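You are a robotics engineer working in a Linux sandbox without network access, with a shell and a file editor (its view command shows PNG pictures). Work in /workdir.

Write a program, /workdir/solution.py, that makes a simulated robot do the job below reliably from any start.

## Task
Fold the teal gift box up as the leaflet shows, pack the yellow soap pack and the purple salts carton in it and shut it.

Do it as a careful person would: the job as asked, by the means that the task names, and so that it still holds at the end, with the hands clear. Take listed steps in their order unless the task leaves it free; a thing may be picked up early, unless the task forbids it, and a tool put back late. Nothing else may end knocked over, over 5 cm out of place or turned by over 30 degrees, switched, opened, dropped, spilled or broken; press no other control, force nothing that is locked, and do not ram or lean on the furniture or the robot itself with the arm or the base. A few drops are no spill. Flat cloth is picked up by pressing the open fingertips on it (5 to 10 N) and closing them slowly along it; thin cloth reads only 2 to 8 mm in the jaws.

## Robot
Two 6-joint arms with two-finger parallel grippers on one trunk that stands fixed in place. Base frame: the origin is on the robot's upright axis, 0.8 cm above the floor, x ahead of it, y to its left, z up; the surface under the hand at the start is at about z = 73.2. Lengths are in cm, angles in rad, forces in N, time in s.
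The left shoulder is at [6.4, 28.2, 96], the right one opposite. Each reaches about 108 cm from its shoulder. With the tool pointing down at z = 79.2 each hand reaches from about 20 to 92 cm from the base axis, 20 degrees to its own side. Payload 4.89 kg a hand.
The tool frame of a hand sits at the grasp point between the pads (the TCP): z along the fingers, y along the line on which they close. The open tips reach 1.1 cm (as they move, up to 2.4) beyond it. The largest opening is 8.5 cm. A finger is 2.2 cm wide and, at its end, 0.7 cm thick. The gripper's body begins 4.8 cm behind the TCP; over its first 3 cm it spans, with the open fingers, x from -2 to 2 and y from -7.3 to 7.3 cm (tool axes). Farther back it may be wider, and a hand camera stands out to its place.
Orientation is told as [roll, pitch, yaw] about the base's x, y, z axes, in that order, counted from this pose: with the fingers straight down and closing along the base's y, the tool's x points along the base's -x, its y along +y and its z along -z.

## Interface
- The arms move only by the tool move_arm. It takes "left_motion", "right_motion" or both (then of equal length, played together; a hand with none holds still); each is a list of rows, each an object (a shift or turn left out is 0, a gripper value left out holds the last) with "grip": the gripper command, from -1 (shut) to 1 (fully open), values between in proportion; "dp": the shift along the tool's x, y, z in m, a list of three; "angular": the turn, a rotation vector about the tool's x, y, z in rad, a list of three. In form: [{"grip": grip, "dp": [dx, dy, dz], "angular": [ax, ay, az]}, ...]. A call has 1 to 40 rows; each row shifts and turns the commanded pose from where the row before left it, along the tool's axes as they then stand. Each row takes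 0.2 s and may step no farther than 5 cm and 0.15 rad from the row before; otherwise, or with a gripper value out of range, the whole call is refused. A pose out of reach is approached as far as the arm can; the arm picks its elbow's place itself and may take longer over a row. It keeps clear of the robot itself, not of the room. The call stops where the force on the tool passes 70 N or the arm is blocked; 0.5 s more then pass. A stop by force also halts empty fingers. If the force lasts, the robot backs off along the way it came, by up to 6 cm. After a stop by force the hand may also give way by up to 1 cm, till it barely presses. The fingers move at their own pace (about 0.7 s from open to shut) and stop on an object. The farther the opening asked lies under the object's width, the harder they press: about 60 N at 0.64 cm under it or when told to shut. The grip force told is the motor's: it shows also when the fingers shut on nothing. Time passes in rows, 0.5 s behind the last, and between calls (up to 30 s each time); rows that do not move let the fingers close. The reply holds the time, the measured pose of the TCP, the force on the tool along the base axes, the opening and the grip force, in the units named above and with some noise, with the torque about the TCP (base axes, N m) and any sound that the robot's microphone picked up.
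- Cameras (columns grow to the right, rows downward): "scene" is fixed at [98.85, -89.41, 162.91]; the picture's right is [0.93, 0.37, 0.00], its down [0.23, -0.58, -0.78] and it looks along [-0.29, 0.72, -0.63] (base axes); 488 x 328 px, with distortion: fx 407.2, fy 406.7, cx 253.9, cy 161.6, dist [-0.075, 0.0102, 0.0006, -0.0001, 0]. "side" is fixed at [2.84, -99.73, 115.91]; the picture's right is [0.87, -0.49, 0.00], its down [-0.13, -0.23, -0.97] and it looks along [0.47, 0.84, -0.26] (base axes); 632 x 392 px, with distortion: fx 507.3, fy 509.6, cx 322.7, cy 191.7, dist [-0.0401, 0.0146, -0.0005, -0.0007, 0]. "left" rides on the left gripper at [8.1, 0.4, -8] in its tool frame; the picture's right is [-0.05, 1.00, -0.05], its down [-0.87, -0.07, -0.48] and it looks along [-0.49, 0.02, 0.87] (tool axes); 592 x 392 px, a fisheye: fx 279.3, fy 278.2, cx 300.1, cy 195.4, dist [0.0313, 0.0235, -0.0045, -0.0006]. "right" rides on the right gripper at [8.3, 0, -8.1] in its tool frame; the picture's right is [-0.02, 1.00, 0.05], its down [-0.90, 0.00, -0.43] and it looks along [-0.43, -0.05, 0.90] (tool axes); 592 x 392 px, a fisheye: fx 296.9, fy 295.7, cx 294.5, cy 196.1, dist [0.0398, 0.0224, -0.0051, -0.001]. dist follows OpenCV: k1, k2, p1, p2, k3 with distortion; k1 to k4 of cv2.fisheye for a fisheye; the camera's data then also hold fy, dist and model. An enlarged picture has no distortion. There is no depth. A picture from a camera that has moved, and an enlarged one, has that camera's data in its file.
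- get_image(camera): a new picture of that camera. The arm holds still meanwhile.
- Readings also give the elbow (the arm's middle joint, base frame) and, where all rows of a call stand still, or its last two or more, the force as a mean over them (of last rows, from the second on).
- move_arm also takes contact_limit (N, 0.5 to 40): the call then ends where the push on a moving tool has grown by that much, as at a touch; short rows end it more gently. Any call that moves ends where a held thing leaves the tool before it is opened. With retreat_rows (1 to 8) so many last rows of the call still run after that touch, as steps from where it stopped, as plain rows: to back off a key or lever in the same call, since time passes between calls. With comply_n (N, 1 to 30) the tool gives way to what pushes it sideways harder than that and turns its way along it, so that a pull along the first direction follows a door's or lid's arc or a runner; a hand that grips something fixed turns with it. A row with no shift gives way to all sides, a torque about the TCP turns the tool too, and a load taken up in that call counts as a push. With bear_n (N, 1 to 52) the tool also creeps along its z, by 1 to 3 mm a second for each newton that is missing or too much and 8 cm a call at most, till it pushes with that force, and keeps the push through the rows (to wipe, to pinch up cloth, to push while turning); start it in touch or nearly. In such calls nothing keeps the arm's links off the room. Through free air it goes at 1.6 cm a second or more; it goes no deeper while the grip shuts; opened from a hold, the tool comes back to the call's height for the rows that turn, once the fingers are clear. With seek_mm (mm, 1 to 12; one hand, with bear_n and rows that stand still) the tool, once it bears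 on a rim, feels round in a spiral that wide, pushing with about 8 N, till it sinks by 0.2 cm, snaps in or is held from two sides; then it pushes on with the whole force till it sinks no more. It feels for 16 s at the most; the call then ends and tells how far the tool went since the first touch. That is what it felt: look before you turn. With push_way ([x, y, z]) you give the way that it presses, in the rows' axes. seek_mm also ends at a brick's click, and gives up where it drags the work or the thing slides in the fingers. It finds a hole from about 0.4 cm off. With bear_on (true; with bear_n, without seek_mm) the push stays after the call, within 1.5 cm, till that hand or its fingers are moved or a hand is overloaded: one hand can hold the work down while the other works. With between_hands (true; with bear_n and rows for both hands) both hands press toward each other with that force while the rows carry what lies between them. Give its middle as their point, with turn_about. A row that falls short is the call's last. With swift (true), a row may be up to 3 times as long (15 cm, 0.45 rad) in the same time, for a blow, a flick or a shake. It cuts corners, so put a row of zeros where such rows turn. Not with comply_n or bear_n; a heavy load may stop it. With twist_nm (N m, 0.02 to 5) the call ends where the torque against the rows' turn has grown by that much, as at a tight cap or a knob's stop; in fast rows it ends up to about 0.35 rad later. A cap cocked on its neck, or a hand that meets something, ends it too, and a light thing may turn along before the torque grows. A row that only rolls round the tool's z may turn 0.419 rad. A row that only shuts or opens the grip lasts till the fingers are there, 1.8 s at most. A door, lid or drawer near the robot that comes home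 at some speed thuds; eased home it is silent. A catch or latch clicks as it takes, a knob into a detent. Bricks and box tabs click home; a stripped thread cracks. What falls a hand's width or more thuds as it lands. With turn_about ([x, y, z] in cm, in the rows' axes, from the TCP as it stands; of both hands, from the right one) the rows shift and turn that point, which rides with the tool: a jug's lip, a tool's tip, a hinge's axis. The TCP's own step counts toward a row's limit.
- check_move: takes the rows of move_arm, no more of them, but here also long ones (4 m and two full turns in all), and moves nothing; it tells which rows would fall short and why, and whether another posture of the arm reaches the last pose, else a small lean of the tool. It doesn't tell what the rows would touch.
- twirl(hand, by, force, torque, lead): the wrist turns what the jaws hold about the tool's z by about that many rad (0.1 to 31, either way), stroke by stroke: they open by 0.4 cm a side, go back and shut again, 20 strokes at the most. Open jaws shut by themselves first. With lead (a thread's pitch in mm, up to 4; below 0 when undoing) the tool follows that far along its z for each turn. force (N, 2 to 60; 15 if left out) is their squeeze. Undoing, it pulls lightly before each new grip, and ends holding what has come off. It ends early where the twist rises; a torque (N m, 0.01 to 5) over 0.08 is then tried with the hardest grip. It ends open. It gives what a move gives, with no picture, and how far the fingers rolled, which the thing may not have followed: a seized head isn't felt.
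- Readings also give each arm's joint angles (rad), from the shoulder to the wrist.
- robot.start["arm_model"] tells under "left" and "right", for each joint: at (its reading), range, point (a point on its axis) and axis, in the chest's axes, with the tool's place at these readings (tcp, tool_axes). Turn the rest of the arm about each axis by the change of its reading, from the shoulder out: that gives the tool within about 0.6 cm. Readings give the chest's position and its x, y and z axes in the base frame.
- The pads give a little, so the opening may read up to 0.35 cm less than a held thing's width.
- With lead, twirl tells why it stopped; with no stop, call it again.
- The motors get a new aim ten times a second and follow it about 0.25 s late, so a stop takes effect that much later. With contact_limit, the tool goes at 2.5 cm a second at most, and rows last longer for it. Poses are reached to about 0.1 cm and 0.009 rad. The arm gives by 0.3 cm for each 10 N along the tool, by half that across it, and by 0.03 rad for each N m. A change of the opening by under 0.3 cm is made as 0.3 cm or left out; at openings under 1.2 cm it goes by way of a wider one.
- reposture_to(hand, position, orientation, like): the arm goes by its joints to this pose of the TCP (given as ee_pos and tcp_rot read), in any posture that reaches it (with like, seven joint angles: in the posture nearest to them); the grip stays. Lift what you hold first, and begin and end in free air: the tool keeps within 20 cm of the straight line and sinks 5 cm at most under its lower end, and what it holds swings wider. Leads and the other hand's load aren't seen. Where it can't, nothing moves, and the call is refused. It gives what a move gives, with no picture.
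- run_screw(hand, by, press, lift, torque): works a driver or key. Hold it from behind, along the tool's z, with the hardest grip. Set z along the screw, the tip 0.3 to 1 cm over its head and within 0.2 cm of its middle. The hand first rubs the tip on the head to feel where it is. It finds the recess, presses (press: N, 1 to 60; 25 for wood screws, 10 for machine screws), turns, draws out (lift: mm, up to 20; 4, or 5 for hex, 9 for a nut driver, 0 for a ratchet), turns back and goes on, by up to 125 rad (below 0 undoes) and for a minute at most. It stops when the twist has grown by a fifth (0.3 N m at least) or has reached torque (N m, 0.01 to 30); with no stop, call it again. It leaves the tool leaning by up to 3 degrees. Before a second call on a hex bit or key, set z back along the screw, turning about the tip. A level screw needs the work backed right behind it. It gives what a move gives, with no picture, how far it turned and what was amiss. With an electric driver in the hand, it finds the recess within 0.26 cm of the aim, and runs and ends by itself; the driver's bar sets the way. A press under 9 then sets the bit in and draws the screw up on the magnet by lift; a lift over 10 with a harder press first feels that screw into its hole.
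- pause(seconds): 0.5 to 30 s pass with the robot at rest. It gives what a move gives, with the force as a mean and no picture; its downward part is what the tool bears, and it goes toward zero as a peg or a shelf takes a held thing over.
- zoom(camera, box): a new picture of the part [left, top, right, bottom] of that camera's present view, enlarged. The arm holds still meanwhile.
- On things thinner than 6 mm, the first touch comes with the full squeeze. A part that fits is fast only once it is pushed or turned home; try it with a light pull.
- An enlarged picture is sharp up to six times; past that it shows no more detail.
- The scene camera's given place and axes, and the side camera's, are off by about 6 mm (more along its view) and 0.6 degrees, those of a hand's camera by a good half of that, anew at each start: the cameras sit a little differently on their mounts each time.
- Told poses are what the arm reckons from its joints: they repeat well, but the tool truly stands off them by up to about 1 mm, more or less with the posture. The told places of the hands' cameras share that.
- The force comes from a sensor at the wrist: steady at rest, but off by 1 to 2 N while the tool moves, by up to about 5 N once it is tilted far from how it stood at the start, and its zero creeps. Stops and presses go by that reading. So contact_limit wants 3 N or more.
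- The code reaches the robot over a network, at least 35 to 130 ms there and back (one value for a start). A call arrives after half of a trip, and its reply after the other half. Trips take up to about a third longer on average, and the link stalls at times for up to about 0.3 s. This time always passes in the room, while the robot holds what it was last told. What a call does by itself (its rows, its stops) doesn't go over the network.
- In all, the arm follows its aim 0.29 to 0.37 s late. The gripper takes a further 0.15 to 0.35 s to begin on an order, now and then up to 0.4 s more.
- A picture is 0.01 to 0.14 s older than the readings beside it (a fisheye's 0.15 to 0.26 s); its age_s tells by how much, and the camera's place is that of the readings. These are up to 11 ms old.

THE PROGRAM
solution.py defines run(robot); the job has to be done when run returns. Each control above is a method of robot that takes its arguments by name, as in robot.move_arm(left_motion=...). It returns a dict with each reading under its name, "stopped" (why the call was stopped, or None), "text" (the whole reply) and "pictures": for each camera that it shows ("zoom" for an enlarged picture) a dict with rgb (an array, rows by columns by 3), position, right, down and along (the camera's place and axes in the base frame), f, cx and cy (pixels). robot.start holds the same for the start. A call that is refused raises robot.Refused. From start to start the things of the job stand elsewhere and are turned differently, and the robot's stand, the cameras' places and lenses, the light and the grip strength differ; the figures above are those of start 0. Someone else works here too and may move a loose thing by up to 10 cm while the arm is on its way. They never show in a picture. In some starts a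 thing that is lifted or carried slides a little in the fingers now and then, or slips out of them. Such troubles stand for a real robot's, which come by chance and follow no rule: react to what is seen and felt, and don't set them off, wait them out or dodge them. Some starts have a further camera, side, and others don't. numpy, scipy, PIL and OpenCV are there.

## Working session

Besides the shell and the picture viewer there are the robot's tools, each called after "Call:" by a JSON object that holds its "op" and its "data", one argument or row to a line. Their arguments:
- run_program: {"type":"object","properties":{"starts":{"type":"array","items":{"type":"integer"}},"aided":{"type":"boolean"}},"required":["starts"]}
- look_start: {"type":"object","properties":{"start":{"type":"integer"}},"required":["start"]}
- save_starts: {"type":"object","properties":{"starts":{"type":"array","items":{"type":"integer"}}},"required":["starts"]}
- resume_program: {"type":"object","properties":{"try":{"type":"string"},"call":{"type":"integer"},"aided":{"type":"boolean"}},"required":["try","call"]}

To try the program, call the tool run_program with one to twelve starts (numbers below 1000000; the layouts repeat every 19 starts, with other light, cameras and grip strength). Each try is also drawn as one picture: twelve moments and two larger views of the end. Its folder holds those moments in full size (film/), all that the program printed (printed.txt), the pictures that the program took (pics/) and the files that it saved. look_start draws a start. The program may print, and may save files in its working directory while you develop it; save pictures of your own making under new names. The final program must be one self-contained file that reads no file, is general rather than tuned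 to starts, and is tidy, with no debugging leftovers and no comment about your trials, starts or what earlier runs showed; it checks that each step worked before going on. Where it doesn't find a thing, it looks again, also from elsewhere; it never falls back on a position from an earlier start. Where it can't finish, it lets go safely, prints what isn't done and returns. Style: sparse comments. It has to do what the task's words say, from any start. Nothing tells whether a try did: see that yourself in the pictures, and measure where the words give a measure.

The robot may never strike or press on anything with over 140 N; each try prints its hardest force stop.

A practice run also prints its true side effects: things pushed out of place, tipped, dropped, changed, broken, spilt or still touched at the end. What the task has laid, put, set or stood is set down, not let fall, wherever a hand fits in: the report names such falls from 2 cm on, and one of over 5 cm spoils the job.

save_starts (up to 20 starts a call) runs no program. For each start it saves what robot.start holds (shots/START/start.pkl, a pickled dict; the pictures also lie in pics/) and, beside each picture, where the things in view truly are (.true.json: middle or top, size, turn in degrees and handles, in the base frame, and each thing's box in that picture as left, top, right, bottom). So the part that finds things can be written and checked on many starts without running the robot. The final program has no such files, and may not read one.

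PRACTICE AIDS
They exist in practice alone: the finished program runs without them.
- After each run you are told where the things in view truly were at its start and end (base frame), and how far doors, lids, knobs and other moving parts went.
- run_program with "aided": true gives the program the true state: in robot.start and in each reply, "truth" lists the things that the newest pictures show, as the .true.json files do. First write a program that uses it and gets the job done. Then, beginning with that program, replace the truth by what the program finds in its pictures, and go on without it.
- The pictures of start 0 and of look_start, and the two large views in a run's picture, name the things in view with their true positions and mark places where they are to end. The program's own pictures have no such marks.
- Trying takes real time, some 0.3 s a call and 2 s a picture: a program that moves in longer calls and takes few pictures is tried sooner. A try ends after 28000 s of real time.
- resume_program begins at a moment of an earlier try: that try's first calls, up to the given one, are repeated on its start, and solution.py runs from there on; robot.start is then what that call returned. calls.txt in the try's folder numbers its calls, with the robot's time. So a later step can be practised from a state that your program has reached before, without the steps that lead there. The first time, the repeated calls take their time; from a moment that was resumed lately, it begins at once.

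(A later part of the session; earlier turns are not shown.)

Call:
{"op": "run_program", "data": {
  "starts": [0,13,12,6],
  "aided": true
}}

```text
start 0: the program ran to its end; ended at 488 s after 233 calls; force stops 0; side effects: none; picture: runs/035_start0/film.png
truly, at the start (base frame, cm): teal gift box middle [67.9, 8.7, 73.4], turned 107.0 degrees; yellow soap pack middle [70.0, -27.1, 74.2], turned -119.0 degrees; teal gift box inside top [67.7, 8.7, 73.5], turned 107.0 degrees; purple salts carton middle [58.9, 42.5, 74.2], turned -157.0 degrees; teal gift box left lid wing middle [51.0, -5.7, 73.4], turned to 0.0 degrees (shut 90.0, open 0.0); teal gift box left back ear middle [61.0, -3.7, 73.4], turned to 0.0 degrees (shut 90.0, open 0.0); teal gift box lid middle [48.7, 2.7, 73.4], turned to 0.0 degrees (shut 90.0, open 0.0); teal gift box back wall middle [58.0, 5.6, 73.4], turned to -0.0 degrees (shut 90.0, open 0.0); teal gift box right back ear middle [55.2, 15.0, 73.4], turned to 0.0 degrees (shut 90.0, open 0.0); teal gift box lid flap middle [39.8, -0.1, 73.4], turned to 0.0 degrees (shut 90.0, open 0.0); teal gift box left side middle [70.8, -0.6, 73.4], turned to -0.0 degrees (shut 90.0, open 0.0); teal gift box right side middle [64.9, 18.1, 73.4], turned to -0.0 degrees (shut 90.0, open 0.0); teal gift box right lid wing middle [45.8, 10.9, 73.4], turned to 0.0 degrees (shut 90.0, open 0.0); teal gift box right front ear middle [74.7, 21.1, 73.4], turned to -0.0 degrees (shut 90.0, open 0.0); teal gift box left front ear middle [80.6, 2.4, 73.4], turned to -0.0 degrees (shut 90.0, open 0.0); teal gift box front wall middle [77.7, 11.8, 73.4], turned to -0.0 degrees (shut 90.0, open 0.0)
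truly, at the end (base frame, cm): teal gift box middle [57.0, 0.9, 73.4], turned 170.0 degrees; yellow soap pack middle [70.0, -27.1, 74.2], turned -119.0 degrees; teal gift box inside top [57.0, 0.8, 73.5], turned 170.0 degrees; purple salts carton middle [58.9, 42.5, 74.2], turned -157.0 degrees; teal gift box left side middle [64.1, -0.3, 76.0], turned to 90.3 degrees (shut 90.0, open 0.0); teal gift box inner wall middle [58.4, 9.0, 78.8], turned to 64.5 degrees (shut 90.0, open 0.0); teal gift box left front ear middle [62.4, 7.6, 76.0], turned to 87.6 degrees (shut 90.0, open 0.0); teal gift box left back ear middle [59.9, -7.2, 76.0], turned to 86.0 degrees (shut 90.0, open 0.0); teal gift box wall top middle [58.9, 11.6, 77.9], turned to 51.5 degrees (shut 90.0, open 0.0); teal gift box front wall middle [58.6, 10.1, 75.5], turned to 52.1 degrees (shut 90.0, open 0.0); teal gift box left lid wing middle [62.2, -20.7, 73.4], turned to 1.2 degrees (shut 90.0, open 0.0); teal gift box right front ear middle [54.1, 9.0, 76.0], turned to 87.9 degrees (shut 90.0, open 0.0); teal gift box lid middle [53.6, -18.9, 73.4], turned to 0.0 degrees (shut 90.0, open 0.0); teal gift box right back ear middle [51.6, -5.7, 76.0], turned to 87.9 degrees (shut 90.0, open 0.0); teal gift box right side middle [50.0, 2.1, 76.0], turned to 90.3 degrees (shut 90.0, open 0.0); teal gift box lid flap middle [52.1, -28.1, 73.4], turned to 0.1 degrees (shut 90.0, open 0.0)
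truly, parts that move: teal gift box left lid wing turns from 90 (shut) to 0 (open) degrees: 0 at the start, 0 to 1.2 on the way, 1.2 at the end; teal gift box left back ear turns from 90 (shut) to 0 (open) degrees: 0 at the start, -72.3 to 148.7 on the way, 86 at the end; teal gift box lid turns from 90 (shut) to 0 (open) degrees: 0 at the start, -0.3 to 3.7 on the way, 0 at the end; teal gift box back wall turns from 90 (shut) to 0 (open) degrees: -0 at the start, -1.3 to 4.3 on the way, -0 at the end; teal gift box right back ear turns from 90 (shut) to 0 (open) degrees: 0 at the start, -71.4 to 151 on the way, 87.9 at the end; teal gift box lid flap turns from 90 (shut) to 0 (open) degrees: 0 at the start, 0 to 0.1 on the way, 0.1 at the end; teal gift box left side turns from 90 (shut) to 0 (open) degrees: -0 at the start, -0 to 159 on the way, 90.3 at the end; teal gift box right side turns from 90 (shut) to 0 (open) degrees: -0 at the start, -0 to 158.8 on the way, 90.3 at the end
fold a side up: the finger slid off the edge
fold a wing up: the finger slid off the edge
fold a wing up: the finger slid off the edge
fold a wing up: the finger slid off the edge
fold a wing up: the finger slid off the edge
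fold a wing up: the finger slid off the edge
Stopped: could not fold a wing up. Not done: fold the wings and the flap; pack the soap and the salts; shut the lid.

start 13: the program ran to its end; ended at 439 s after 223 calls; force stops 0; side effects: none; picture: runs/035_start13/film.png
truly, at the start (base frame, cm): teal gift box middle [59.1, -0.4, 74.8], turned -37.0 degrees; yellow soap pack middle [58.7, -31.7, 75.7], turned -3.0 degrees; teal gift box inside top [59.2, -0.2, 75.0], turned -37.0 degrees; purple salts carton middle [62.9, 37.8, 75.6], turned -109.0 degrees; teal gift box left lid wing middle [64.6, 21.2, 74.8], turned to 0.0 degrees (shut 90.0, open 0.0); teal gift box lid flap middle [77.0, 23.0, 74.8], turned to 0.0 degrees (shut 90.0, open 0.0); teal gift box lid middle [71.3, 15.6, 74.8], turned to 0.0 degrees (shut 90.0, open 0.0); teal gift box left back ear middle [57.6, 13.7, 74.8], turned to 0.0 degrees (shut 90.0, open 0.0); teal gift box right lid wing middle [78.5, 10.5, 74.8], turned to 0.0 degrees (shut 90.0, open 0.0); teal gift box back wall middle [65.4, 7.8, 74.8], turned to -0.0 degrees (shut 90.0, open 0.0); towel middle [80.7, 48.2, 77.3], its own corners [[81.6, 38.9, 75.0], [87.0, 47.8, 75.0], [85.7, 59.6, 75.0], [75.7, 40.3, 78.0]], 20% lying open; yellow t-shirt middle [87.5, -41.8, 78.5], its own corners (two of the hem, then the upper outer ends) [[95.7, -40.7, 75.2], [88.6, -42.1, 75.2], [82.8, -31.7, 75.2], [93.5, -49.0, 75.2]], the middle of its top edge [78.9, -39.6, 75.4], 20% lying open; teal gift box right front ear middle [60.6, -14.5, 74.8], turned to -0.0 degrees (shut 90.0, open 0.0); white washing tub middle [87.8, -40.8, 78.3], turned 92.0 degrees; teal gift box right back ear middle [73.1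, 1.8, 74.8], turned to 0.0 degrees (shut 90.0, open 0.0); teal gift box left side middle [51.3, 5.6, 74.8], turned to -0.0 degrees (shut 90.0, open 0.0)
truly, at the end (base frame, cm): teal gift box middle [57.2, -6.3, 74.9], turned -2.0 degrees; yellow soap pack middle [58.2, -38.0, 75.7], turned 0.0 degrees; teal gift box inside top [57.2, -6.1, 75.0], turned -2.0 degrees; purple salts carton middle [62.8, 39.1, 75.6], turned -180.0 degrees; teal gift box right side middle [64.4, -6.5, 77.5], turned to 89.4 degrees (shut 90.0, open 0.0); teal gift box wall top middle [57.0, -13.7, 80.2], turned to 90.4 degrees (shut 90.0, open 0.0); teal gift box right front ear middle [61.2, -13.8, 77.5], turned to 89.6 degrees (shut 90.0, open 0.0); teal gift box right back ear middle [61.7, 1.1, 77.5], turned to 85.9 degrees (shut 90.0, open 0.0); teal gift box inner wall middle [57.0, -13.3, 77.5], turned to 88.8 degrees (shut 90.0, open 0.0); teal gift box front wall middle [57.0, -14.0, 77.5], turned to 89.5 degrees (shut 90.0, open 0.0); teal gift box right lid wing middle [66.5, 13.9, 74.9], turned to 0.0 degrees (shut 90.0, open 0.0); teal gift box left front ear middle [52.7, -13.5, 77.5], turned to 89.6 degrees (shut 90.0, open 0.0); teal gift box left back ear middle [53.2, 1.2, 77.5], turned to 87.8 degrees (shut 90.0, open 0.0); teal gift box lid middle [57.8, 13.8, 74.8], turned to 0.0 degrees (shut 90.0, open 0.0); teal gift box left side middle [50.0, -6.1, 77.5], turned to 89.4 degrees (shut 90.0, open 0.0); teal gift box lid flap middle [58.0, 23.1, 74.9], turned to 0.0 degrees (shut 90.0, open 0.0)
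truly, parts that move: teal gift box left lid wing turns from 90 (shut) to 0 (open) degrees: 0 at the start, 0 to 0.1 on the way, 0.1 at the end; teal gift box lid flap turns from 90 (shut) to 0 (open) degrees: 0 at the start, 0 to 0 on the way, 0 at the end; teal gift box lid turns from 90 (shut) to 0 (open) degrees: 0 at the start, -0.4 to 0.2 on the way, 0 at the end; teal gift box left back ear turns from 90 (shut) to 0 (open) degrees: 0 at the start, -71 to 150.5 on the way, 87.8 at the end; teal gift box right lid wing turns from 90 (shut) to 0 (open) degrees: 0 at the start, 0 to 0 on the way, 0 at the end; teal gift box back wall turns from 90 (shut) to 0 (open) degrees: -0 at the start, -1.5 to 0.8 on the way, -0 at the end; teal gift box right front ear turns from 90 (shut) to 0 (open) degrees: -0 at the start, -73 to 150.1 on the way, 89.6 at the end; teal gift box right back ear turns from 90 (shut) to 0 (open) degrees: 0 at the start, -72.9 to 147.6 on the way, 85.9 at the end
fold a wing up: the finger slid off the edge
fold a wing up: the finger slid off the edge
fold a wing up: the finger slid off the edge
fold a wing up: the finger slid off the edge
fold a wing up: the finger slid off the edge
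Stopped: could not fold a wing up. Not done: fold the wings and the flap; pack the soap and the salts; shut the lid.

start 12: the program ran to its end; ended at 557 s after 258 calls; force stops 0; side effects: none; picture: runs/035_start12/film.png
truly, at the start (base frame, cm): teal gift box middle [68.3, 17.3, 74.8], turned -141.0 degrees; yellow soap pack middle [62.4, 54.8, 75.6], turned 28.0 degrees; teal gift box inside top [68.4, 17.2, 75.0], turned -141.0 degrees; purple salts carton middle [71.6, -18.4, 75.6], turned -18.0 degrees; teal gift box right back ear middle [67.1, 3.2, 74.8], turned to 0.0 degrees (shut 90.0, open 0.0); teal gift box right side middle [60.7, 11.2, 74.8], turned to -0.0 degrees (shut 90.0, open 0.0); teal gift box right lid wing middle [74.4, -4.1, 74.8], turned to 0.0 degrees (shut 90.0, open 0.0); teal gift box inner wall middle [58.1, 30.0, 74.8], turned to 0.0 degrees (shut 90.0, open 0.0); teal gift box right front ear middle [54.3, 19.2, 74.8], turned to -0.0 degrees (shut 90.0, open 0.0); teal gift box back wall middle [74.8, 9.3, 74.8], turned to -0.0 degrees (shut 90.0, open 0.0); teal gift box wall top middle [60.0, 27.7, 74.8], turned to -0.0 degrees (shut 90.0, open 0.0); teal gift box left front ear middle [69.5, 31.5, 74.8], turned to -0.0 degrees (shut 90.0, open 0.0); teal gift box front wall middle [61.8, 25.4, 74.8], turned to -0.0 degrees (shut 90.0, open 0.0); teal gift box lid middle [80.9, 1.7, 74.8], turned to 0.0 degrees (shut 90.0, open 0.0); teal gift box lid flap middle [86.8, -5.6, 74.8], turned to 0.0 degrees (shut 90.0, open 0.0); towel middle [82.2, 63.7, 77.2], its own corners [[83.8, 54.5, 75.0], [88.4, 63.8, 75.0], [86.2, 75.4, 75.0], [77.8, 55.4, 77.9]], 20% lying open
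truly, at the end (base frame, cm): teal gift box middle [55.6, 9.8, 74.8], turned -180.0 degrees; yellow soap pack middle [55.7, 12.3, 75.9], turned 0.0 degrees; teal gift box inside top [55.6, 9.7, 75.0], turned -180.0 degrees; purple salts carton middle [55.6, 7.0, 75.9], turned 0.0 degrees; teal gift box right front ear middle [51.4, 17.2, 77.5], turned to 89.6 degrees (shut 90.0, open 0.0); teal gift box right back ear middle [51.4, 2.5, 77.5], turned to 89.5 degrees (shut 90.0, open 0.0); teal gift box wall top middle [55.6, 17.2, 80.2], turned to 83.7 degrees (shut 90.0, open 0.0); teal gift box front wall middle [55.6, 17.5, 77.5], turned to 89.5 degrees (shut 90.0, open 0.0); teal gift box inner wall middle [55.6, 16.8, 77.6], turned to 95.5 degrees (shut 90.0, open 0.0); teal gift box back wall middle [55.6, 2.1, 77.5], turned to 87.8 degrees (shut 90.0, open 0.0); teal gift box right side middle [48.5, 9.8, 77.5], turned to 90.4 degrees (shut 90.0, open 0.0); teal gift box right lid wing middle [49.1, 9.4, 77.8], turned to 95.8 degrees (shut 90.0, open 0.0); teal gift box lid flap middle [55.6, 16.4, 77.4], turned to 85.3 degrees (shut 90.0, open 0.0); teal gift box lid middle [55.6, 9.1, 79.8], turned to 94.5 degrees (shut 90.0, open 0.0); teal gift box left front ear middle [59.8, 17.2, 77.5], turned to 89.6 degrees (shut 90.0, open 0.0); teal gift box left back ear middle [59.8, 2.5, 77.5], turned to 89.5 degrees (shut 90.0, open 0.0)
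truly, parts that move: teal gift box right back ear turns from 90 (shut) to 0 (open) degrees: 0 at the start, -64.7 to 149 on the way, 89.5 at the end; teal gift box right side turns from 90 (shut) to 0 (open) degrees: -0 at the start, -0 to 156.7 on the way, 90.4 at the end; teal gift box right lid wing turns from 90 (shut) to 0 (open) degrees: 0 at the start, 0 to 161.5 on the way, 95.8 at the end; teal gift box inner wall turns from 90 (shut) to 0 (open) degrees: 0 at the start, 0 to 99 on the way, 95.5 at the end; teal gift box right front ear turns from 90 (shut) to 0 (open) degrees: -0 at the start, -64.7 to 149.6 on the way, 89.6 at the end; teal gift box back wall turns from 90 (shut) to 0 (open) degrees: -0 at the start, -0.4 to 90.5 on the way, 87.8 at the end; teal gift box wall top turns from 90 (shut) to 0 (open) degrees: -0 at the start, -0 to 97.5 on the way, 83.7 at the end; teal gift box left front ear turns from 90 (shut) to 0 (open) degrees: -0 at the start, -71.1 to 151.6 on the way, 89.6 at the end
The box is folded, packed and shut.

start 6: the program ran to its end; ended at 136 s after 74 calls; force stops 0; side effects: none; picture: runs/035_start6/film.png
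truly, at the start (base frame, cm): teal gift box middle [77.5, 10.1, 74.6], turned 84.0 degrees; yellow soap pack middle [68.5, 44.7, 75.4], turned -149.0 degrees; teal gift box inside top [77.3, 10.1, 74.7], turned 84.0 degrees; purple salts carton middle [82.3, -27.8, 75.4], turned 157.0 degrees; teal gift box right lid wing middle [58.0, 20.7, 74.6], turned to 0.0 degrees (shut 90.0, open 0.0); teal gift box right back ear middle [68.2, 20.8, 74.6], turned to 0.0 degrees (shut 90.0, open 0.0); teal gift box right side middle [78.4, 19.8, 74.6], turned to -0.0 degrees (shut 90.0, open 0.0); teal gift box lid middle [57.5, 12.0, 74.6], turned to 0.0 degrees (shut 90.0, open 0.0); teal gift box left back ear middle [66.3, 1.3, 74.6], turned to 0.0 degrees (shut 90.0, open 0.0); teal gift box back wall middle [67.2, 11.1, 74.6], turned to -0.0 degrees (shut 90.0, open 0.0); teal gift box left side middle [76.5, 0.3, 74.6], turned to -0.0 degrees (shut 90.0, open 0.0); teal gift box lid flap middle [48.2, 12.9, 74.6], turned to 0.0 degrees (shut 90.0, open 0.0); teal gift box left lid wing middle [56.3, 3.4, 74.6], turned to 0.0 degrees (shut 90.0, open 0.0); teal gift box left front ear middle [86.8, -0.7, 74.6], turned to -0.0 degrees (shut 90.0, open 0.0); teal gift box right front ear middle [88.6, 18.8, 74.6], turned to -0.0 degrees (shut 90.0, open 0.0); towel middle [93.7, 56.3, 77.0], its own corners [[95.2, 47.1, 74.7], [99.9, 56.4, 74.7], [97.7, 68.0, 74.7], [89.2, 48.0, 77.7]], 20% lying open
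truly, at the end (base frame, cm): teal gift box middle [66.3, -3.4, 74.6], turned 0.0 degrees; yellow soap pack middle [68.5, 44.7, 75.4], turned -149.0 degrees; teal gift box inside top [66.3, -3.2, 74.7], turned 0.0 degrees; purple salts carton middle [77.5, -34.5, 75.4], turned -180.0 degrees; teal gift box right side middle [75.9, -3.4, 75.7], turned to 24.7 degrees (shut 90.0, open 0.0); teal gift box left side middle [59.1, -3.4, 77.3], turned to 89.9 degrees (shut 90.0, open 0.0); teal gift box right back ear middle [75.8, 6.8, 75.7], turned to 0.1 degrees (shut 90.0, open 0.0); teal gift box right front ear middle [75.8, -13.7, 75.7], turned to 0.1 degrees (shut 90.0, open 0.0); teal gift box left front ear middle [57.3, -13.0, 77.2], turned to -38.1 degrees (shut 90.0, open 0.0); teal gift box left back ear middle [57.3, 6.2, 77.2], turned to -38.1 degrees (shut 90.0, open 0.0); teal gift box front wall middle [66.3, -13.7, 74.6], turned to 0.1 degrees (shut 90.0, open 0.0); teal gift box back wall middle [66.3, 6.9, 74.6], turned to 0.0 degrees (shut 90.0, open 0.0); teal gift box wall top middle [66.3, -16.7, 74.6], turned to 0.0 degrees (shut 90.0, open 0.0); teal gift box inner wall middle [66.3, -19.7, 74.6], turned to 0.0 degrees (shut 90.0, open 0.0); teal gift box right lid wing middle [75.0, 17.0, 74.6], turned to 0.0 degrees (shut 90.0, open 0.0); teal gift box lid middle [66.3, 16.7, 74.6], turned to -0.0 degrees (shut 90.0, open 0.0)
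truly, parts that move: teal gift box right lid wing turns from 90 (shut) to 0 (open) degrees: 0 at the start, 0 to 0 on the way, 0 at the end; teal gift box right back ear turns from 90 (shut) to 0 (open) degrees: 0 at the start, 0 to 0.1 on the way, 0.1 at the end; teal gift box right side turns from 90 (shut) to 0 (open) degrees: -0 at the start, -0 to 53.1 on the way, 24.7 at the end; teal gift box lid turns from 90 (shut) to 0 (open) degrees: 0 at the start, 0 to 0.2 on the way, -0 at the end; teal gift box left back ear turns from 90 (shut) to 0 (open) degrees: 0 at the start, -69.3 to 0 on the way, -38.1 at the end; teal gift box back wall turns from 90 (shut) to 0 (open) degrees: -0 at the start, -0.3 to -0 on the way, 0 at the end; teal gift box left side turns from 90 (shut) to 0 (open) degrees: -0 at the start, -0 to 158.1 on the way, 89.9 at the end; teal gift box lid flap turns from 90 (shut) to 0 (open) degrees: 0 at the start, 0 to 0 on the way, 0 at the end
fold a side up: the left hand was stopped (out of reach)
Stopped: a hand was stopped on its way (out of reach). Not done: fold the sides up; fold the ears in; lock the front wall; fold the wings and the flap; pack the soap and the salts; shut the lid.
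```

```bash
cd /workdir && grep -E '==|PRINT|STOP|heard' runs/035_start0/log.txt | cut -c1-170; echo; grep -n -A45 -E '^1[0-9]+ raise_front' runs/035_start0/log.txt | head -5 >/dev/null; awk '/bend_ear/{l=NR} {a[NR]=$0} END{for(i=l;i<l+62;i++)print a[i]}' runs/035_start0/log.txt | cut -c1-150
```

```text
11 feel_table t=15 !! stopped in row 9 (left hand): the force on the tool changed by as much as was asked; the commanded pose now lies on the row's line, as far along as 
  == survey n=16 err [-0.12 -0.  ] 0.4
PRINT fold a side up: the finger slid off the edge
  == measure 0.99 n=29 err [-0.09  0.03] 0.4 Rs=7/6 Rbe=0/0 Rfe=0/0
  == measure 0.95 n=43 err [-0.03 -0.06] 0.3 Rs=93/94 Rbe=-40/-40 Rfe=-40/-40
  == measure 0.92 n=55 err [-0.06 -0.07] 0.4 Rs=90/90 Rbe=-40/-40 Rfe=-40/-40
  == measure 0.84 n=69 err [-0.04 -0.05] 0.5 Ls=94/94 Lbe=-40/-40 Lfe=-40/-40 Rs=90/90 Rbe=-40/-40 Rfe=-40/-40
  == measure 0.97 n=95 err [-0.12 -0.06] -0.1 Ls=87/86 Lbe=89/86 Lfe=86/87 Rs=86/86 Rbe=92/88 Rfe=86/88
  == measure 0.20 n=128 err [1.72 0.08] -7.4 F=90/90 Ls=80/90 Lbe=89/86 Rs=131/90 Rbe=46/88
  == measure 0.90 n=136 err [-0.06 -0.03] 0.2 F=90/52 Ls=91/90 Lbe=89/86 Rs=91/90 Rbe=91/88
144 roll_in t=325 T=72 I=85 box=56.8,0.9,170 lF=0,4,2 w=2.28/1 !! stopped in row 3 (left hand): the held thing left the tool; the commanded pose is now the measured one S
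  == measure 0.96 n=166 err [-0.02  0.  ] 0.4 F=90/90 Ls=91/90 Lbe=88/86 Rs=91/90 Rbe=90/88
  == fold_front n=166 err [-0.02  0.  ] 0.4 F=90/90 Ls=91/90 Lbe=88/86 Rs=91/90 Rbe=90/88
PRINT fold a wing up: the finger slid off the edge
  == measure 0.96 n=179 err [-0.01 -0.  ] 0.4 F=90/90 Ls=91/90 Lw=-2/1 Lbe=87/86 Rs=91/90 Rbe=90/88
PRINT fold a wing up: the finger slid off the edge
  == measure 0.95 n=192 err [-0.01 -0.01] 0.3 F=90/90 Ls=91/90 Lw=-2/1 Lbe=88/86 Rs=91/90 Rbe=90/88
PRINT fold a wing up: the finger slid off the edge
  == measure 0.94 n=205 err [-0.01 -0.  ] 0.4 F=90/90 Ls=91/90 Lw=-1/1 Lbe=88/86 Rs=91/90 Rbe=90/88
PRINT fold a wing up: the finger slid off the edge
  == measure 0.92 n=218 err [-0.01 -0.06] 0.4 F=90/52 Ls=91/90 Lw=-0/1 Lbe=89/86 Rs=91/90 Rbe=91/88
PRINT fold a wing up: the finger slid off the edge
  == measure 0.92 n=231 err [-0.   -0.05] 0.3 F=90/52 Ls=91/90 Lw=0/1 Lbe=89/86 Rs=91/90 Rbe=91/88
PRINT Stopped: could not fold a wing up. Not done: fold the wings and the flap; pack the soap and the salts; shut the lid.

91 bend_ear t=224 Lfe=87
  == measure 0.97 n=95 err [-0.12 -0.06] -0.1 Ls=87/86 Lbe=89/86 Lfe=86/87 Rs=86/86 Rbe=92/88 Rfe=86/88
99 hold t=236 rF=-6,-0,25
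100 lift_edge t=238
101 lift_edge t=240 lF=-0,16,2
102 lift_edge t=244 T=18 I=35 lF=-2,9,6
103 raise_front t=250 Ls=87 Rs=87 Lfe=94 Rfe=94 F=91 T=66 I=34 lF=0,2,6
104 raise_front t=254 T=70 I=31 lF=1,1,5 rF=-4,-2,24
105 raise_front t=256 Lfe=87 Rfe=88 F=50 T=37 I=16
106 travel t=259 w=5.24/0
107 roll_in t=263 Lfe=91 Rfe=91 F=90 T=48 I=20 lF=1,4,-0 w=5.28/2
108 roll_in t=265 Ls=89 Rs=89 Lfe=92 Rfe=92 T=89 I=37 lF=-4,9,13 w=3.96/6
109 roll_in t=267 Ls=90 Rs=90 T=97 I=52 lF=1,5,8 w=2.48/5
110 roll_in t=269 Lfe=90 Rfe=90 F=89 T=94 I=66 lF=2,2,4 w=1.92/26
111 roll_in t=270 F=90 T=93 I=68 box=53.5,6.4,-179 lF=1,4,18 w=1.96/26
112 roll_in t=272 F=89 T=87 I=76 lF=2,0,17 w=1.81/60
113 travel t=274 T=85 I=80 box=53.5,6.3,-179
114 seat_tabs t=276 F=90 T=82 I=83
115 seat_tabs t=277 I=84 rF=-2,-1,6
116 seat_tabs t=278 F=89 rF=-3,-1,14
117 seat_tabs t=279 I=85 rF=-6,-2,24
118 seat_tabs t=280 rF=-6,-2,34
119 seat_tabs t=282 I=86 rF=-7,-3,42
120 seat_tabs t=283 T=81 rF=-10,-6,51
121 seat_tabs t=284 I=87 rF=-12,-8,61
122 act t=287 T=83 I=84 box=53.6,6.4,-179 w=3.04/0
123 act t=288 F=88 T=79 I=76 box=53.5,6.5,-179
124 act t=290 Lfe=89 Rfe=89 F=86 T=71 I=67 B=3 lid=2 box=52.1,7.1,-176 TILT19 w=3.08/2
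125 travel t=294 Lfe=90 Rfe=90 F=89 I=103 B=4 lid=4 box=56.7,0.4,-174 TILT59 w=1.16/49
126 take t=295 F=90 box=56.8,0.4,-174 TILT59
  == measure 0.20 n=128 err [1.72 0.08] -7.4 F=90/90 Ls=80/90 Lbe=89/86 Rs=131/90 Rbe=46/88
129 travel t=299 Lfe=88 Rfe=88 F=52 T=53 I=60 B=0 lid=0 Lw=1 box=56.8,1.0,170
  == measure 0.90 n=136 err [-0.06 -0.03] 0.2 F=90/52 Ls=91/90 Lbe=89/86 Rs=91/90 Rbe=91/88
140 hold t=313 rF=-6,-1,22
141 travel t=316 w=5.24/0
142 roll_in t=320 Lfe=90 Rfe=90 F=90 lF=3,3,3 w=5.24/1
143 roll_in t=322 T=62 I=68 lF=-1,8,7 w=3.79/5
144 roll_in t=325 T=72 I=85 box=56.8,0.9,170 lF=0,4,2 w=2.28/1 !! stopped in row 3 (left hand): the held thing left the tool; the commanded pose is no
145 roll_in t=326 lF=1,1,4 w=2.28/2
146 roll_in t=328 F=89 T=74 I=98 box=56.8,0.8,171 lF=-0,-3,3 w=1.4/7
147 roll_in t=329 T=73 box=56.8,0.8,170 lF=3,-2,15 w=1.4/6
148 roll_in t=331 F=90 T=70 I=106 lF=3,-5,15 w=1.2/21
149 travel t=333 I=108
150 seat_tabs t=335
151 seat_tabs t=336
152 seat_tabs t=337
153 seat_tabs t=338 rF=-1,-1,5
154 seat_tabs t=339 rF=-3,-2,15
155 seat_tabs t=340 rF=-5,-3,24
156 seat_tabs t=342 rF=-7,-4,32
157 seat_tabs t=343 B=-1 box=56.9,0.9,170 rF=-10,-6,44
158 seat_tabs t=344 rF=-9,-5,51
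159 seat_tabs t=345 rF=-11,-7,59
160 act t=348 T=71 I=107 box=57.0,0.9,170 TILT1 w=2.95/0
161 act t=349 T=70 I=108 B=0 box=57.0,0.9,170
162 act t=351 w=2.95/0
  == measure 0.96 n=166 err [-0.02  0.  ] 0.4 F=90/90 Ls=91/90 Lbe=88/86 Rs=91/90 Rbe=90/88
  == fold_front n=166 err [-0.02  0.  ] 0.4 F=90/90 Ls=91/90 Lbe=88/86 Rs=91/90 Rbe=90/88
170 hold t=364 lF=-5,2,27
171 lift_edge t=367
172 lift_edge t=369
173 lift_edge t=373
```

```bash
cd /workdir && tail -32 runs/035_start13/log.txt | cut -c1-150; echo; tail -16 runs/035_start6/log.txt | cut -c1-330
```

```text
PRINT fold a wing up: the finger slid off the edge
177 let_go t=355
178 let_go t=358
  == measure 0.92 n=182 err [0.06 0.05] 0.3 F=90/90 Rs=89/89 Rw=-1/0 Rbe=87/86 Ls=90/89 Lbe=89/88
183 travel t=366 rF=2,1,2
186 hold t=370 rF=-3,-2,26
187 lift_edge t=372
188 lift_edge t=374
189 lift_edge t=378
PRINT fold a wing up: the finger slid off the edge
190 let_go t=380
191 let_go t=382
  == measure 0.92 n=195 err [0.06 0.05] 0.3 F=90/90 Rs=90/89 Rw=-1/0 Rbe=87/86 Ls=90/89 Lbe=89/88
199 hold t=395 rF=-3,-2,26
200 lift_edge t=397
201 lift_edge t=398
202 lift_edge t=402
PRINT fold a wing up: the finger slid off the edge
203 let_go t=404
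204 let_go t=407
  == measure 0.92 n=208 err [0.06 0.04] 0.3 F=90/90 Rs=90/89 Rw=-1/0 Rbe=87/86 Ls=90/89 Lbe=89/88
212 hold t=419 rF=-3,-2,24
213 lift_edge t=421
214 lift_edge t=423
215 lift_edge t=427
PRINT fold a wing up: the finger slid off the edge
216 let_go t=429
217 let_go t=432
  == measure 0.92 n=221 err [0.06 0.06] 0.3 F=90/90 Rs=90/89 Rw=-1/0 Rbe=87/86 Ls=90/89 Lbe=89/88
222 let_go t=438
223 let_go t=439
PRINT Stopped: could not fold a wing up. Not done: fold the wings and the flap; pack the soap and the salts; shut the lid.

55 drag t=96 Ls=90 box=77.7,10.4,84 w=0.29/37
56 drag t=103 box=66.3,-3.4,0 w=0.29/36
57 drag t=104 w=2.99/0
  == measure 0.93 n=61 err [-0.08  0.02] 0.0 Ls=90/90 Lbe=-40/-38 Lfe=-40/-38
65 hold t=116 rF=-7,-3,28
66 lift_edge t=119 lF=-2,1,4
67 lift_edge t=121 Rs=1 lF=14,-0,-0
68 lift_edge t=124 Rs=49 lF=9,0,4
69 bend t=127 Rs=53 lF=6,-1,1 !! left hand out of reach, approached as far as the arm can: row 11 (row 11: joint 3 at its end (1 is at the shoulder); short by 0.5 cm and 0.07 rad)
PRINT fold a side up: the left hand was stopped (out of reach)
70 let_go t=130 Rs=25 !! left hand out of reach, approached as far as the arm can: row 3 (row 3: joint 3 at its end (1 is at the shoulder); short by 1.4 cm and 0.0 rad)
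71 let_go t=132
72 travel t=133 !! left hand out of reach, approached as far as the arm can: row 1 (row 1: joint 3 at its end (1 is at the shoulder); short by 1.2 cm and 0.0 rad)
73 let_go t=135 !! left hand out of reach, approached as far as the arm can: row 3 (row 3: joint 3 at its end (1 is at the shoulder); short by 1.2 cm and 0.0 rad)
74 let_go t=136
PRINT Stopped: a hand was stopped on its way (out of reach). Not done: fold the sides up; fold the ears in; lock the front wall; fold the wings and the flap; pack the soap and the salts; shut the lid.
```

```bash
cd /workdir && for s in 12 13; do grep -E 'raise_front|roll_in|seat_tabs| act |== .*F=' runs/035_start$s/log.txt | head -28| cut -c1-170; echo; done
```

```text
109 raise_front t=254 Rs=86 Lfe=93 Rfe=95 F=91 T=62 I=34 box=55.2,9.2,-180 lF=0,1,7
110 raise_front t=257 F=90 T=66 I=32 lF=0,-0,7 rF=-1,-5,22
111 raise_front t=259 Lfe=89 Rfe=88 F=50 T=35 I=16 box=55.2,9.3,-180
113 roll_in t=266 Lfe=90 Rfe=92 F=90 T=46 I=20 box=55.2,9.3,-179 lF=0,4,3 w=5.19/2
114 roll_in t=269 Ls=89 Rs=89 Lfe=93 Rfe=93 F=91 T=89 I=36 lF=-2,9,10 w=3.72/5
115 roll_in t=271 Ls=90 Rs=90 Lfe=92 Rfe=92 F=90 T=98 I=52 lF=-2,5,9 w=2.4/6
116 roll_in t=273 Lfe=90 Rfe=90 T=93 I=67 lF=-1,5,8 w=1.83/22
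117 roll_in t=274 T=92 I=68 box=55.2,9.3,-180 lF=2,5,21 w=1.89/24
118 roll_in t=276 F=89 T=83 I=84 lF=0,5,20 w=1.59/53
121 seat_tabs t=282
122 act t=284 T=82 I=98 w=3.0/0
123 act t=285
124 act t=286 w=3.0/0
  == measure 0.92 n=128 err [0.18 0.06] 0.2 F=90/90 Ls=91/90 Lbe=89/87 Rs=91/90 Rbe=89/87
  == fold_front n=128 err [0.18 0.06] 0.2 F=90/90 Ls=91/90 Lbe=89/87 Rs=91/90 Rbe=89/87
  == measure 0.95 n=142 err [0.19 0.1 ] -0.0 F=90/90 Ls=91/90 Lw=120/96 Lbe=88/87 Rs=91/90 Rbe=88/87
  == measure 0.96 n=156 err [0.18 0.19] 0.2 F=90/90 Ls=91/90 Lw=117/96 Lbe=86/87 Rs=91/90 Rw=97/96 Rbe=86/87
  == measure 0.97 n=170 err [0.16 0.21] -0.1 F=90/90 fl=47/51 Ls=91/90 Lw=117/96 Lbe=85/87 Rs=91/90 Rw=97/96 Rbe=85/87
  == measure 0.96 n=192 err [0.2  0.24] -0.1 F=90/90 fl=47/51 Ls=91/90 Lw=116/96 Lbe=85/87 Rs=91/90 Rw=97/96 Rbe=85/87
  == measure 0.98 n=200 err [0.21 0.23] -0.1 F=90/90 fl=47/51 Ls=91/90 Lw=117/96 Lbe=85/87 Rs=91/90 Rw=97/96 Rbe=85/87
  == measure 0.98 n=229 err [0.11 0.25] -0.1 F=90/90 fl=47/51 Ls=91/90 Lw=116/96 Lbe=85/87 Rs=91/90 Rw=97/96 Rbe=85/87
  == shut n=258 err [0.2  0.17] -0.0 F=90/90 B=85/88 lid=95/94 fl=90/85 Ls=91/90 Lw=116/96 Lbe=85/90 Rs=91/90 Rw=97/96 Rbe=85/90

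128 raise_front t=266 Lfe=95 Rfe=95 F=91 T=58 I=41 box=57.2,-6.2,-1 rF=2,-2,9
129 raise_front t=270 Rs=86 Lfe=96 Rfe=96 T=63 I=37 lF=-4,6,22 rF=3,-2,7
130 raise_front t=272 Lfe=88 Rfe=88 F=50 T=32 I=19 rF=2,1,2
132 roll_in t=278 Ls=86 Lfe=92 Rfe=92 F=91 T=43 I=24 rF=3,-4,3 w=5.25/2
133 roll_in t=280 Lfe=94 Rfe=94 T=63 I=54 box=57.2,-6.1,-1 rF=-0,-0,3 w=3.76/0 !! stopped in row 7 (right hand): the held thing left the tool; the commanded pose is now t
134 roll_in t=282 Lfe=93 Rfe=93 T=62 I=72 rF=-1,-3,7 w=3.81/2
135 roll_in t=284 Ls=87 Rs=87 Lfe=90 Rfe=90 F=89 I=94 box=57.2,-6.2,-1 rF=0,-1,3 w=2.48/5
136 roll_in t=285 I=106 rF=-1,-2,3 w=1.57/6
137 roll_in t=287 Ls=88 Rs=88 F=90 I=110 box=57.1,-6.2,-1 w=1.52/2 !! stopped in row 4 (right hand): the held thing left the tool; the commanded pose is now the measured 
138 roll_in t=288 B=1 box=57.1,-6.2,-1 TILT1 w=1.47/1
139 roll_in t=290 T=63 I=117 w=0.91/8
141 seat_tabs t=294 box=57.0,-6.2,-1
142 seat_tabs t=295
143 seat_tabs t=297
144 seat_tabs t=298 lF=-2,2,8
145 seat_tabs t=299 lF=-4,3,17
146 seat_tabs t=300 T=64 I=116 lF=-4,4,25
147 seat_tabs t=301 T=67 I=113 box=57.0,-6.3,-1 lF=-6,5,33
148 seat_tabs t=302 T=73 I=107 B=-1 box=57.1,-6.3,-1 lF=-8,7,41
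149 seat_tabs t=303 Ls=89 Rs=89 T=81 I=99 box=57.1,-6.3,-1 TILT1 lF=-10,8,48 !! heard: click, click
150 act t=306 T=92 I=89 B=-2 box=57.2,-6.3,-2 TILT2 w=3.01/0
151 act t=307 T=90 B=0 box=57.2,-6.3,-2
152 act t=309 w=3.01/0
  == measure 0.92 n=156 err [0.05 0.04] 0.3 F=90/90 Rs=89/89 Rbe=87/86 Ls=90/89 Lbe=89/88
  == fold_front n=156 err [0.05 0.04] 0.3 F=90/90 Rs=89/89 Rbe=87/86 Ls=90/89 Lbe=89/88
  == measure 0.93 n=169 err [0.07 0.04] 0.3 F=90/90 Rs=90/89 Rw=-2/0 Rbe=87/86 Ls=90/89 Lbe=89/88
  == measure 0.92 n=182 err [0.06 0.05] 0.3 F=90/90 Rs=89/89 Rw=-1/0 Rbe=87/86 Ls=90/89 Lbe=89/88
  == measure 0.92 n=195 err [0.06 0.05] 0.3 F=90/90 Rs=90/89 Rw=-1/0 Rbe=87/86 Ls=90/89 Lbe=89/88
```

```bash
cd /workdir && awk '/== fold_front/{p=1} p' runs/035_start12/log.txt | cut -c1-150
```

```text
  == fold_front n=128 err [0.18 0.06] 0.2 F=90/90 Ls=91/90 Lbe=89/87 Rs=91/90 Rbe=89/87
132 hold t=298 lF=-4,3,22
133 lift_edge t=300 rF=-0,-1,4
134 lift_edge t=302 rF=10,1,1
135 lift_edge t=306 Lw=45 rF=11,1,5
136 bend t=311 Lw=161 box=55.2,8.9,180 rF=4,-0,6
137 bend t=319 Lw=162 lF=-4,0,22 rF=4,-0,6
138 bend t=321 Lw=96
139 travel t=324 box=55.2,9.0,180
  == measure 0.95 n=142 err [0.19 0.1 ] -0.0 F=90/90 Ls=91/90 Lw=120/96 Lbe=88/87 Rs=91/90 Rbe=88/87
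146 hold t=333 box=55.3,9.0,180 lF=-4,-0,21
147 lift_edge t=335 rF=0,-0,5
148 lift_edge t=337 box=55.4,9.0,-180 rF=-8,0,2
149 lift_edge t=340 Rw=40 box=55.8,9.0,180 rF=-15,-1,6
150 bend t=346 Rw=162 box=55.5,9.0,-180 rF=-2,-0,8
151 bend t=353 Rw=161 lF=5,-0,19 rF=-1,-0,7
152 bend t=355 Rw=96 box=55.4,9.0,-180
153 travel t=359 box=55.3,9.0,-180
  == measure 0.96 n=156 err [0.18 0.19] 0.2 F=90/90 Ls=91/90 Lw=117/96 Lbe=86/87 Rs=91/90 Rw=97/96 Rbe=86/87
160 hold t=368 lF=-4,2,22
161 lift_edge t=370 rF=-1,0,7
162 lift_edge t=372 box=55.5,9.2,180 rF=1,-13,-1
163 lift_edge t=376 fl=47 rF=-2,-12,8
164 bend t=380 fl=97 box=55.6,9.1,180 rF=1,-3,-1
165 bend t=381 lF=-1,4,21 rF=1,-3,-1
166 bend t=383 fl=51
167 travel t=386 box=55.5,9.3,180
  == measure 0.97 n=170 err [0.16 0.21] -0.1 F=90/90 fl=47/51 Ls=91/90 Lw=117/96 Lbe=85/87 Rs=91/90 Rw=97/96 Rbe=85/87
175 pick t=397 w=7.32/0
176 pick t=399 w=7.32/0
177 squeeze t=401 soap=62.4,54.7,75.6,28 w=5.37/1
178 squeeze t=402 soap=62.5,54.6,75.6,28 lF=-1,3,3 w=5.04/5
179 squeeze t=403 soap=62.5,54.5,75.7,28 lF=-1,2,3 w=5.04/26
180 take t=404 soap=62.5,54.4,75.7,28 lF=-1,0,4
182 carry t=410 soap=55.7,9.3,82.8,0 TILT1 w=5.04/26
185 carry t=413 soap=55.6,9.3,77.0,0 TILT1 w=5.04/26
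186 set_down t=415 soap=55.6,9.3,76.0,0 w=5.04/26
187 set_down t=418 soap=55.6,9.3,75.9,0 w=5.88/0
188 pack_first t=419 w=5.88/0
  == measure 0.96 n=192 err [0.2  0.24] -0.1 F=90/90 fl=47/51 Ls=91/90 Lw=116/96 Lbe=85/87 Rs=91/90 Rw=97/96 Rbe=85/87
193 travel t=428 w=3.99/0
194 hold t=430 soap=55.6,9.4,75.9,0 rF=-3,0,14
195 hold t=432 rF=-2,0,9
196 push_forward t=435 soap=55.7,11.8,75.9,0 w=3.99/0
  == measure 0.98 n=200 err [0.21 0.23] -0.1 F=90/90 fl=47/51 Ls=91/90 Lw=117/96 Lbe=85/87 Rs=91/90 Rw=97/96 Rbe=85/87
205 pick t=449 w=7.32/0
206 pick t=451 w=7.32/0
207 squeeze t=452 w=5.25/0
208 squeeze t=453 w=5.01/2
209 squeeze t=455 salts=74.3,-23.4,75.6,0 w=4.92/22
212 carry t=461 salts=55.6,10.7,82.8,0 w=4.92/20
215 carry t=464 salts=55.6,10.7,78.8,0 w=4.92/21
216 set_down t=466 box=55.6,9.3,180 salts=55.5,10.7,77.9,0 rF=-1,-0,4 w=4.92/21
217 set_down t=467 w=5.85/0
218 pack_second t=468 w=5.85/0
219 squeeze t=470 w=5.25/0
220 squeeze t=471 w=5.01/2
221 squeeze t=473 w=4.92/21
222 carry t=475 salts=55.6,6.5,78.2,0 w=4.92/22
223 pack_second t=477 salts=55.6,6.6,76.6,0 w=4.92/21
224 pack_second t=478 salts=55.6,6.6,75.9,-1 w=5.43/0
225 pack_second t=480 w=5.43/0
  == measure 0.98 n=229 err [0.11 0.25] -0.1 F=90/90 fl=47/51 Ls=91/90 Lw=116/96 Lbe=85/87 Rs=91/90 Rw=97/96 Rbe=85/87
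231 take t=488 lF=1,-0,3
233 hold t=490 lF=-1,-1,9
234 hold t=491 lF=-1,-1,14
235 travel t=494 w=3.48/0
236 lift_lid t=495 w=3.48/0
237 lift_lid t=497 Rw=97 w=0.27/54
238 lift_lid t=499 Rbe=88 lid=1 box=55.6,9.4,180 TILT1 soap=55.8,11.9,76.0,0 TILT1 salts=55.7,6.6,76.1,-1 TILT1 rF=0,-3,-2 w=0.27/54
239 lift_lid t=504 lF=2,1,14 rF=-0,-2,-2
240 lift_lid t=505 Rbe=87 T=84 I=96 lid=-1 box=55.7,9.5,180 soap=55.8,11.9,76.0,0 salts=55.7,6.7,76.0,-1 rF=1,3,-2 w=0.27/53
241 lift_lid t=507 Rw=96 soap=55.8,12.0,75.9,0 salts=55.7,6.7,75.9,-1 w=3.0/0
242 lift_lid t=508 w=3.0/0
243 travel t=510 B=24
244 swing_lid t=518 Lbe=90 Rbe=90 B=88 lid=6 fl=50
245 swing_lid t=520 B=90 lid=47
246 tuck t=522 box=55.7,9.6,-180 soap=55.8,12.1,75.9,0 salts=55.7,6.8,75.9,0
247 tuck t=523 lid=61 box=55.6,9.8,-180 soap=55.8,12.2,75.9,0 salts=55.7,6.9,75.9,0
248 tuck t=526 lid=63 fl=127 lF=2,4,2 rF=-1,-3,6
249 tuck t=529 B=88 lid=78 fl=119 box=55.7,9.8,-180 lF=1,8,2 rF=-2,-8,9
250 tuck t=531 B=89 lid=82 fl=96
251 tuck t=534 lid=94 fl=86 rF=-2,-1,11
252 tuck t=544 soap=55.8,12.3,75.9,0 salts=55.7,7.0,75.9,0 rF=-2,-1,11
253 tuck t=547 B=88 fl=85 box=55.6,9.8,-180 soap=55.7,12.3,75.9,0 salts=55.6,7.0,75.9,0
255 shut t=556
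  == shut n=258 err [0.2  0.17] -0.0 F=90/90 B=85/88 lid=95/94 fl=90/85 Ls=91/90 Lw=116/96 Lbe=85/90 Rs=91/90 Rw=97/96 Rbe=85/90
PRINT The box is folded, packed and shut.
```

```bash
cd /workdir && ls runs | tr '\n' ' '; grep -l -E 'roll_in' runs/*/log.txt runs/*/printed.txt | tr '\n' ' '; for f in $(grep -l -E 'roll_in|click' runs/0[012]*/log.txt runs/0[012]*/printed.txt 2>/dev/null| tail -4); do echo $f; grep -E 'raise_front|roll_in|seat_tabs|click' $f | head -20 | cut -c1-130; done
```

```text
002_start12 003_start17 004_start17 005_start17 006_start17 007_start17 008_start17 009_start17 010_start17 011_start17 012_start17 013_start17 014_start17 015_start17 016_start17 017_start17 018_start17 019_start17 020_start17 021_start17 022_start17 023_start17 024_start17 026_start17 027_start17 028_start17 029_start17 030_start17 031_start17 033_start11 033_start12 033_start15 033_start18 034_start0 034_start12 034_start13 034_start6 035_start0 035_start12 035_start13 035_start6 runs/014_start17/log.txt runs/016_start17/log.txt runs/017_start17/log.txt runs/034_start0/log.txt runs/034_start13/log.txt runs/035_start0/log.txt runs/035_start12/log.txt runs/035_start13/log.txt runs/014_start17/printed.txt runs/017_start17/printed.txt runs/017_start17/log.txt
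39 raise_front t=191 Lfe=90 Rfe=90 F=89 T=37 I=72 rF=-1,-0,6
40 raise_front t=194 I=75 lF=-3,3,23 rF=-2,0,5
41 raise_front t=197 Lfe=87 Rfe=88 F=48 T=18 I=40
43 roll_in t=205 Lfe=89 Rfe=89 F=88 T=24 I=51 w=5.25
44 roll_in t=207 Lfe=91 Rfe=92 F=90 T=47 I=88 rF=-0,-1,4 w=3.84
45 roll_in t=209 Lfe=90 Rfe=90 F=89 T=41 I=112 box=59.3,-0.2,1 w=2.31
46 roll_in t=210 Rs=87 F=90 T=51 I=124 box=59.3,-0.3,1 rF=0,6,-0 w=1.11 !! stopped in row 3 (right hand): the held thing left the 
runs/019_start17/log.txt
9 seat_tabs t=222 T=60
10 seat_tabs t=223
11 seat_tabs t=224 B=-1 lF=-4,2,11
12 seat_tabs t=226 I=119 lF=-6,3,22
13 seat_tabs t=227 T=61 lF=-8,4,32
14 seat_tabs t=228 Ls=89 Rs=89 T=78 I=102 B=0 box=59.0,-0.1,1 lF=-10,7,40
15 seat_tabs t=229 T=85 I=96 lF=-13,8,50 !! heard: click, click
runs/014_start17/printed.txt
    f.raise_front(h); f.roll_in(h)
  File "solution.py", line 356, in roll_in
runs/017_start17/printed.txt
    f.raise_front(h); f.roll_in(h)
  File "solution.py", line 356, in roll_in
```

```bash
cd /workdir && ls old runs/017_start17; grep -n -A22 'def raise_front' runs/017_start17/solution.py 2>/dev/null | head -60 || true; grep -E 'lift_edge|raise_front' runs/01[467]_start17/log.txt | grep -E 'T=|I=' | cut -c1-150
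```

```text
old:
a_core.py
c_fold.py
d_pack.py
old_c_fold_handover.py
t1.py
t2.py
t_tuck.py
th.py
x_truth.py

runs/017_start17:
calls.txt
film
film.png
log.txt
printed.txt
solution.py
329:    def raise_front(self, hand):
330-        """From under its lip, stands the front wall up and creases the inner wall over."""
331-        path = [self.at(self.inner_wall_point(wall, roll, INNER), tool(270, lean), LEADING - UP * lap)
332-                for wall, roll, lean, lap in ((0, 16, 0, 1.35), (5, 25, 8, 1.8), (13, 36, 20, 2.3), (26, 40, 28, 2.7))]
333-        p, rot = path[0]
334-        clear = p - self.axes[:, 1] * 0.9
335-        path = [(vec(*clear[:2], self.arms.aim[hand][0][2]), rot, 2), (clear, rot, 1.5)] + path
336-        path += [self.at(self.inner_wall_point(wall, roll, reach), tool(270, 25), LEADING) for wall, roll, reach in
337-                 ((40, 38, 2.3), (56, 35, 2.3), (72, 33, 2.5), (86, 32, 2.9), (90, 48, 3.4), (90, 70, 3.7), (90, 92, 3.7))]
338-        self.stroke(hand, path)
339-        self.arms.wait(3)
340-        self.stroke(hand, [self.at(vec(0, v, z), tool(270, 25), LEADING) for v, z in ((-5, 9), (-8, 10.5), (-13, 11))], step=2)
341-
342-    def jaw_pose(self, v, z, lean, opening):
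343-        """Jaws across the front wall, placed by the tip of the outer pad."""
344-        outer = vec(0, -max(opening, 1) / 2, tip_reach(opening))
345-        return self.at(vec(0, v, z), tool(180, lean, 270), outer)
346-
347-    def roll_in(self, hand):
348-        """Takes the front wall between the jaws, folds the inner wall down and pinches it home."""
349-        face = -HALF_V - 0.05
350-        path = [self.jaw_pose(v, z, 42, 5.2) for v, z in ((-21, 3.2), (-15.5, 4.2), (-12, 4.4), (-9.5, 3.9), (face, 3.7))]
351-        self.travel({hand: path[0]}, {hand: 5.2})
runs/014_start17/log.txt:37 lift_edge t=181 T=12 I=33 box=61.2,0.5,4 rF=-2,-15,10
runs/014_start17/log.txt:38 raise_front t=190 Ls=68 Rs=76 F=44 T=7 I=26 box=61.2,0.4,4
runs/017_start17/log.txt:38 lift_edge t=184 T=22 I=28 rF=-0,-7,4
runs/017_start17/log.txt:39 raise_front t=191 Lfe=90 Rfe=90 F=89 T=37 I=72 rF=-1,-0,6
runs/017_start17/log.txt:40 raise_front t=194 I=75 lF=-3,3,23 rF=-2,0,5
runs/017_start17/log.txt:41 raise_front t=197 Lfe=87 Rfe=88 F=48 T=18 I=40
```

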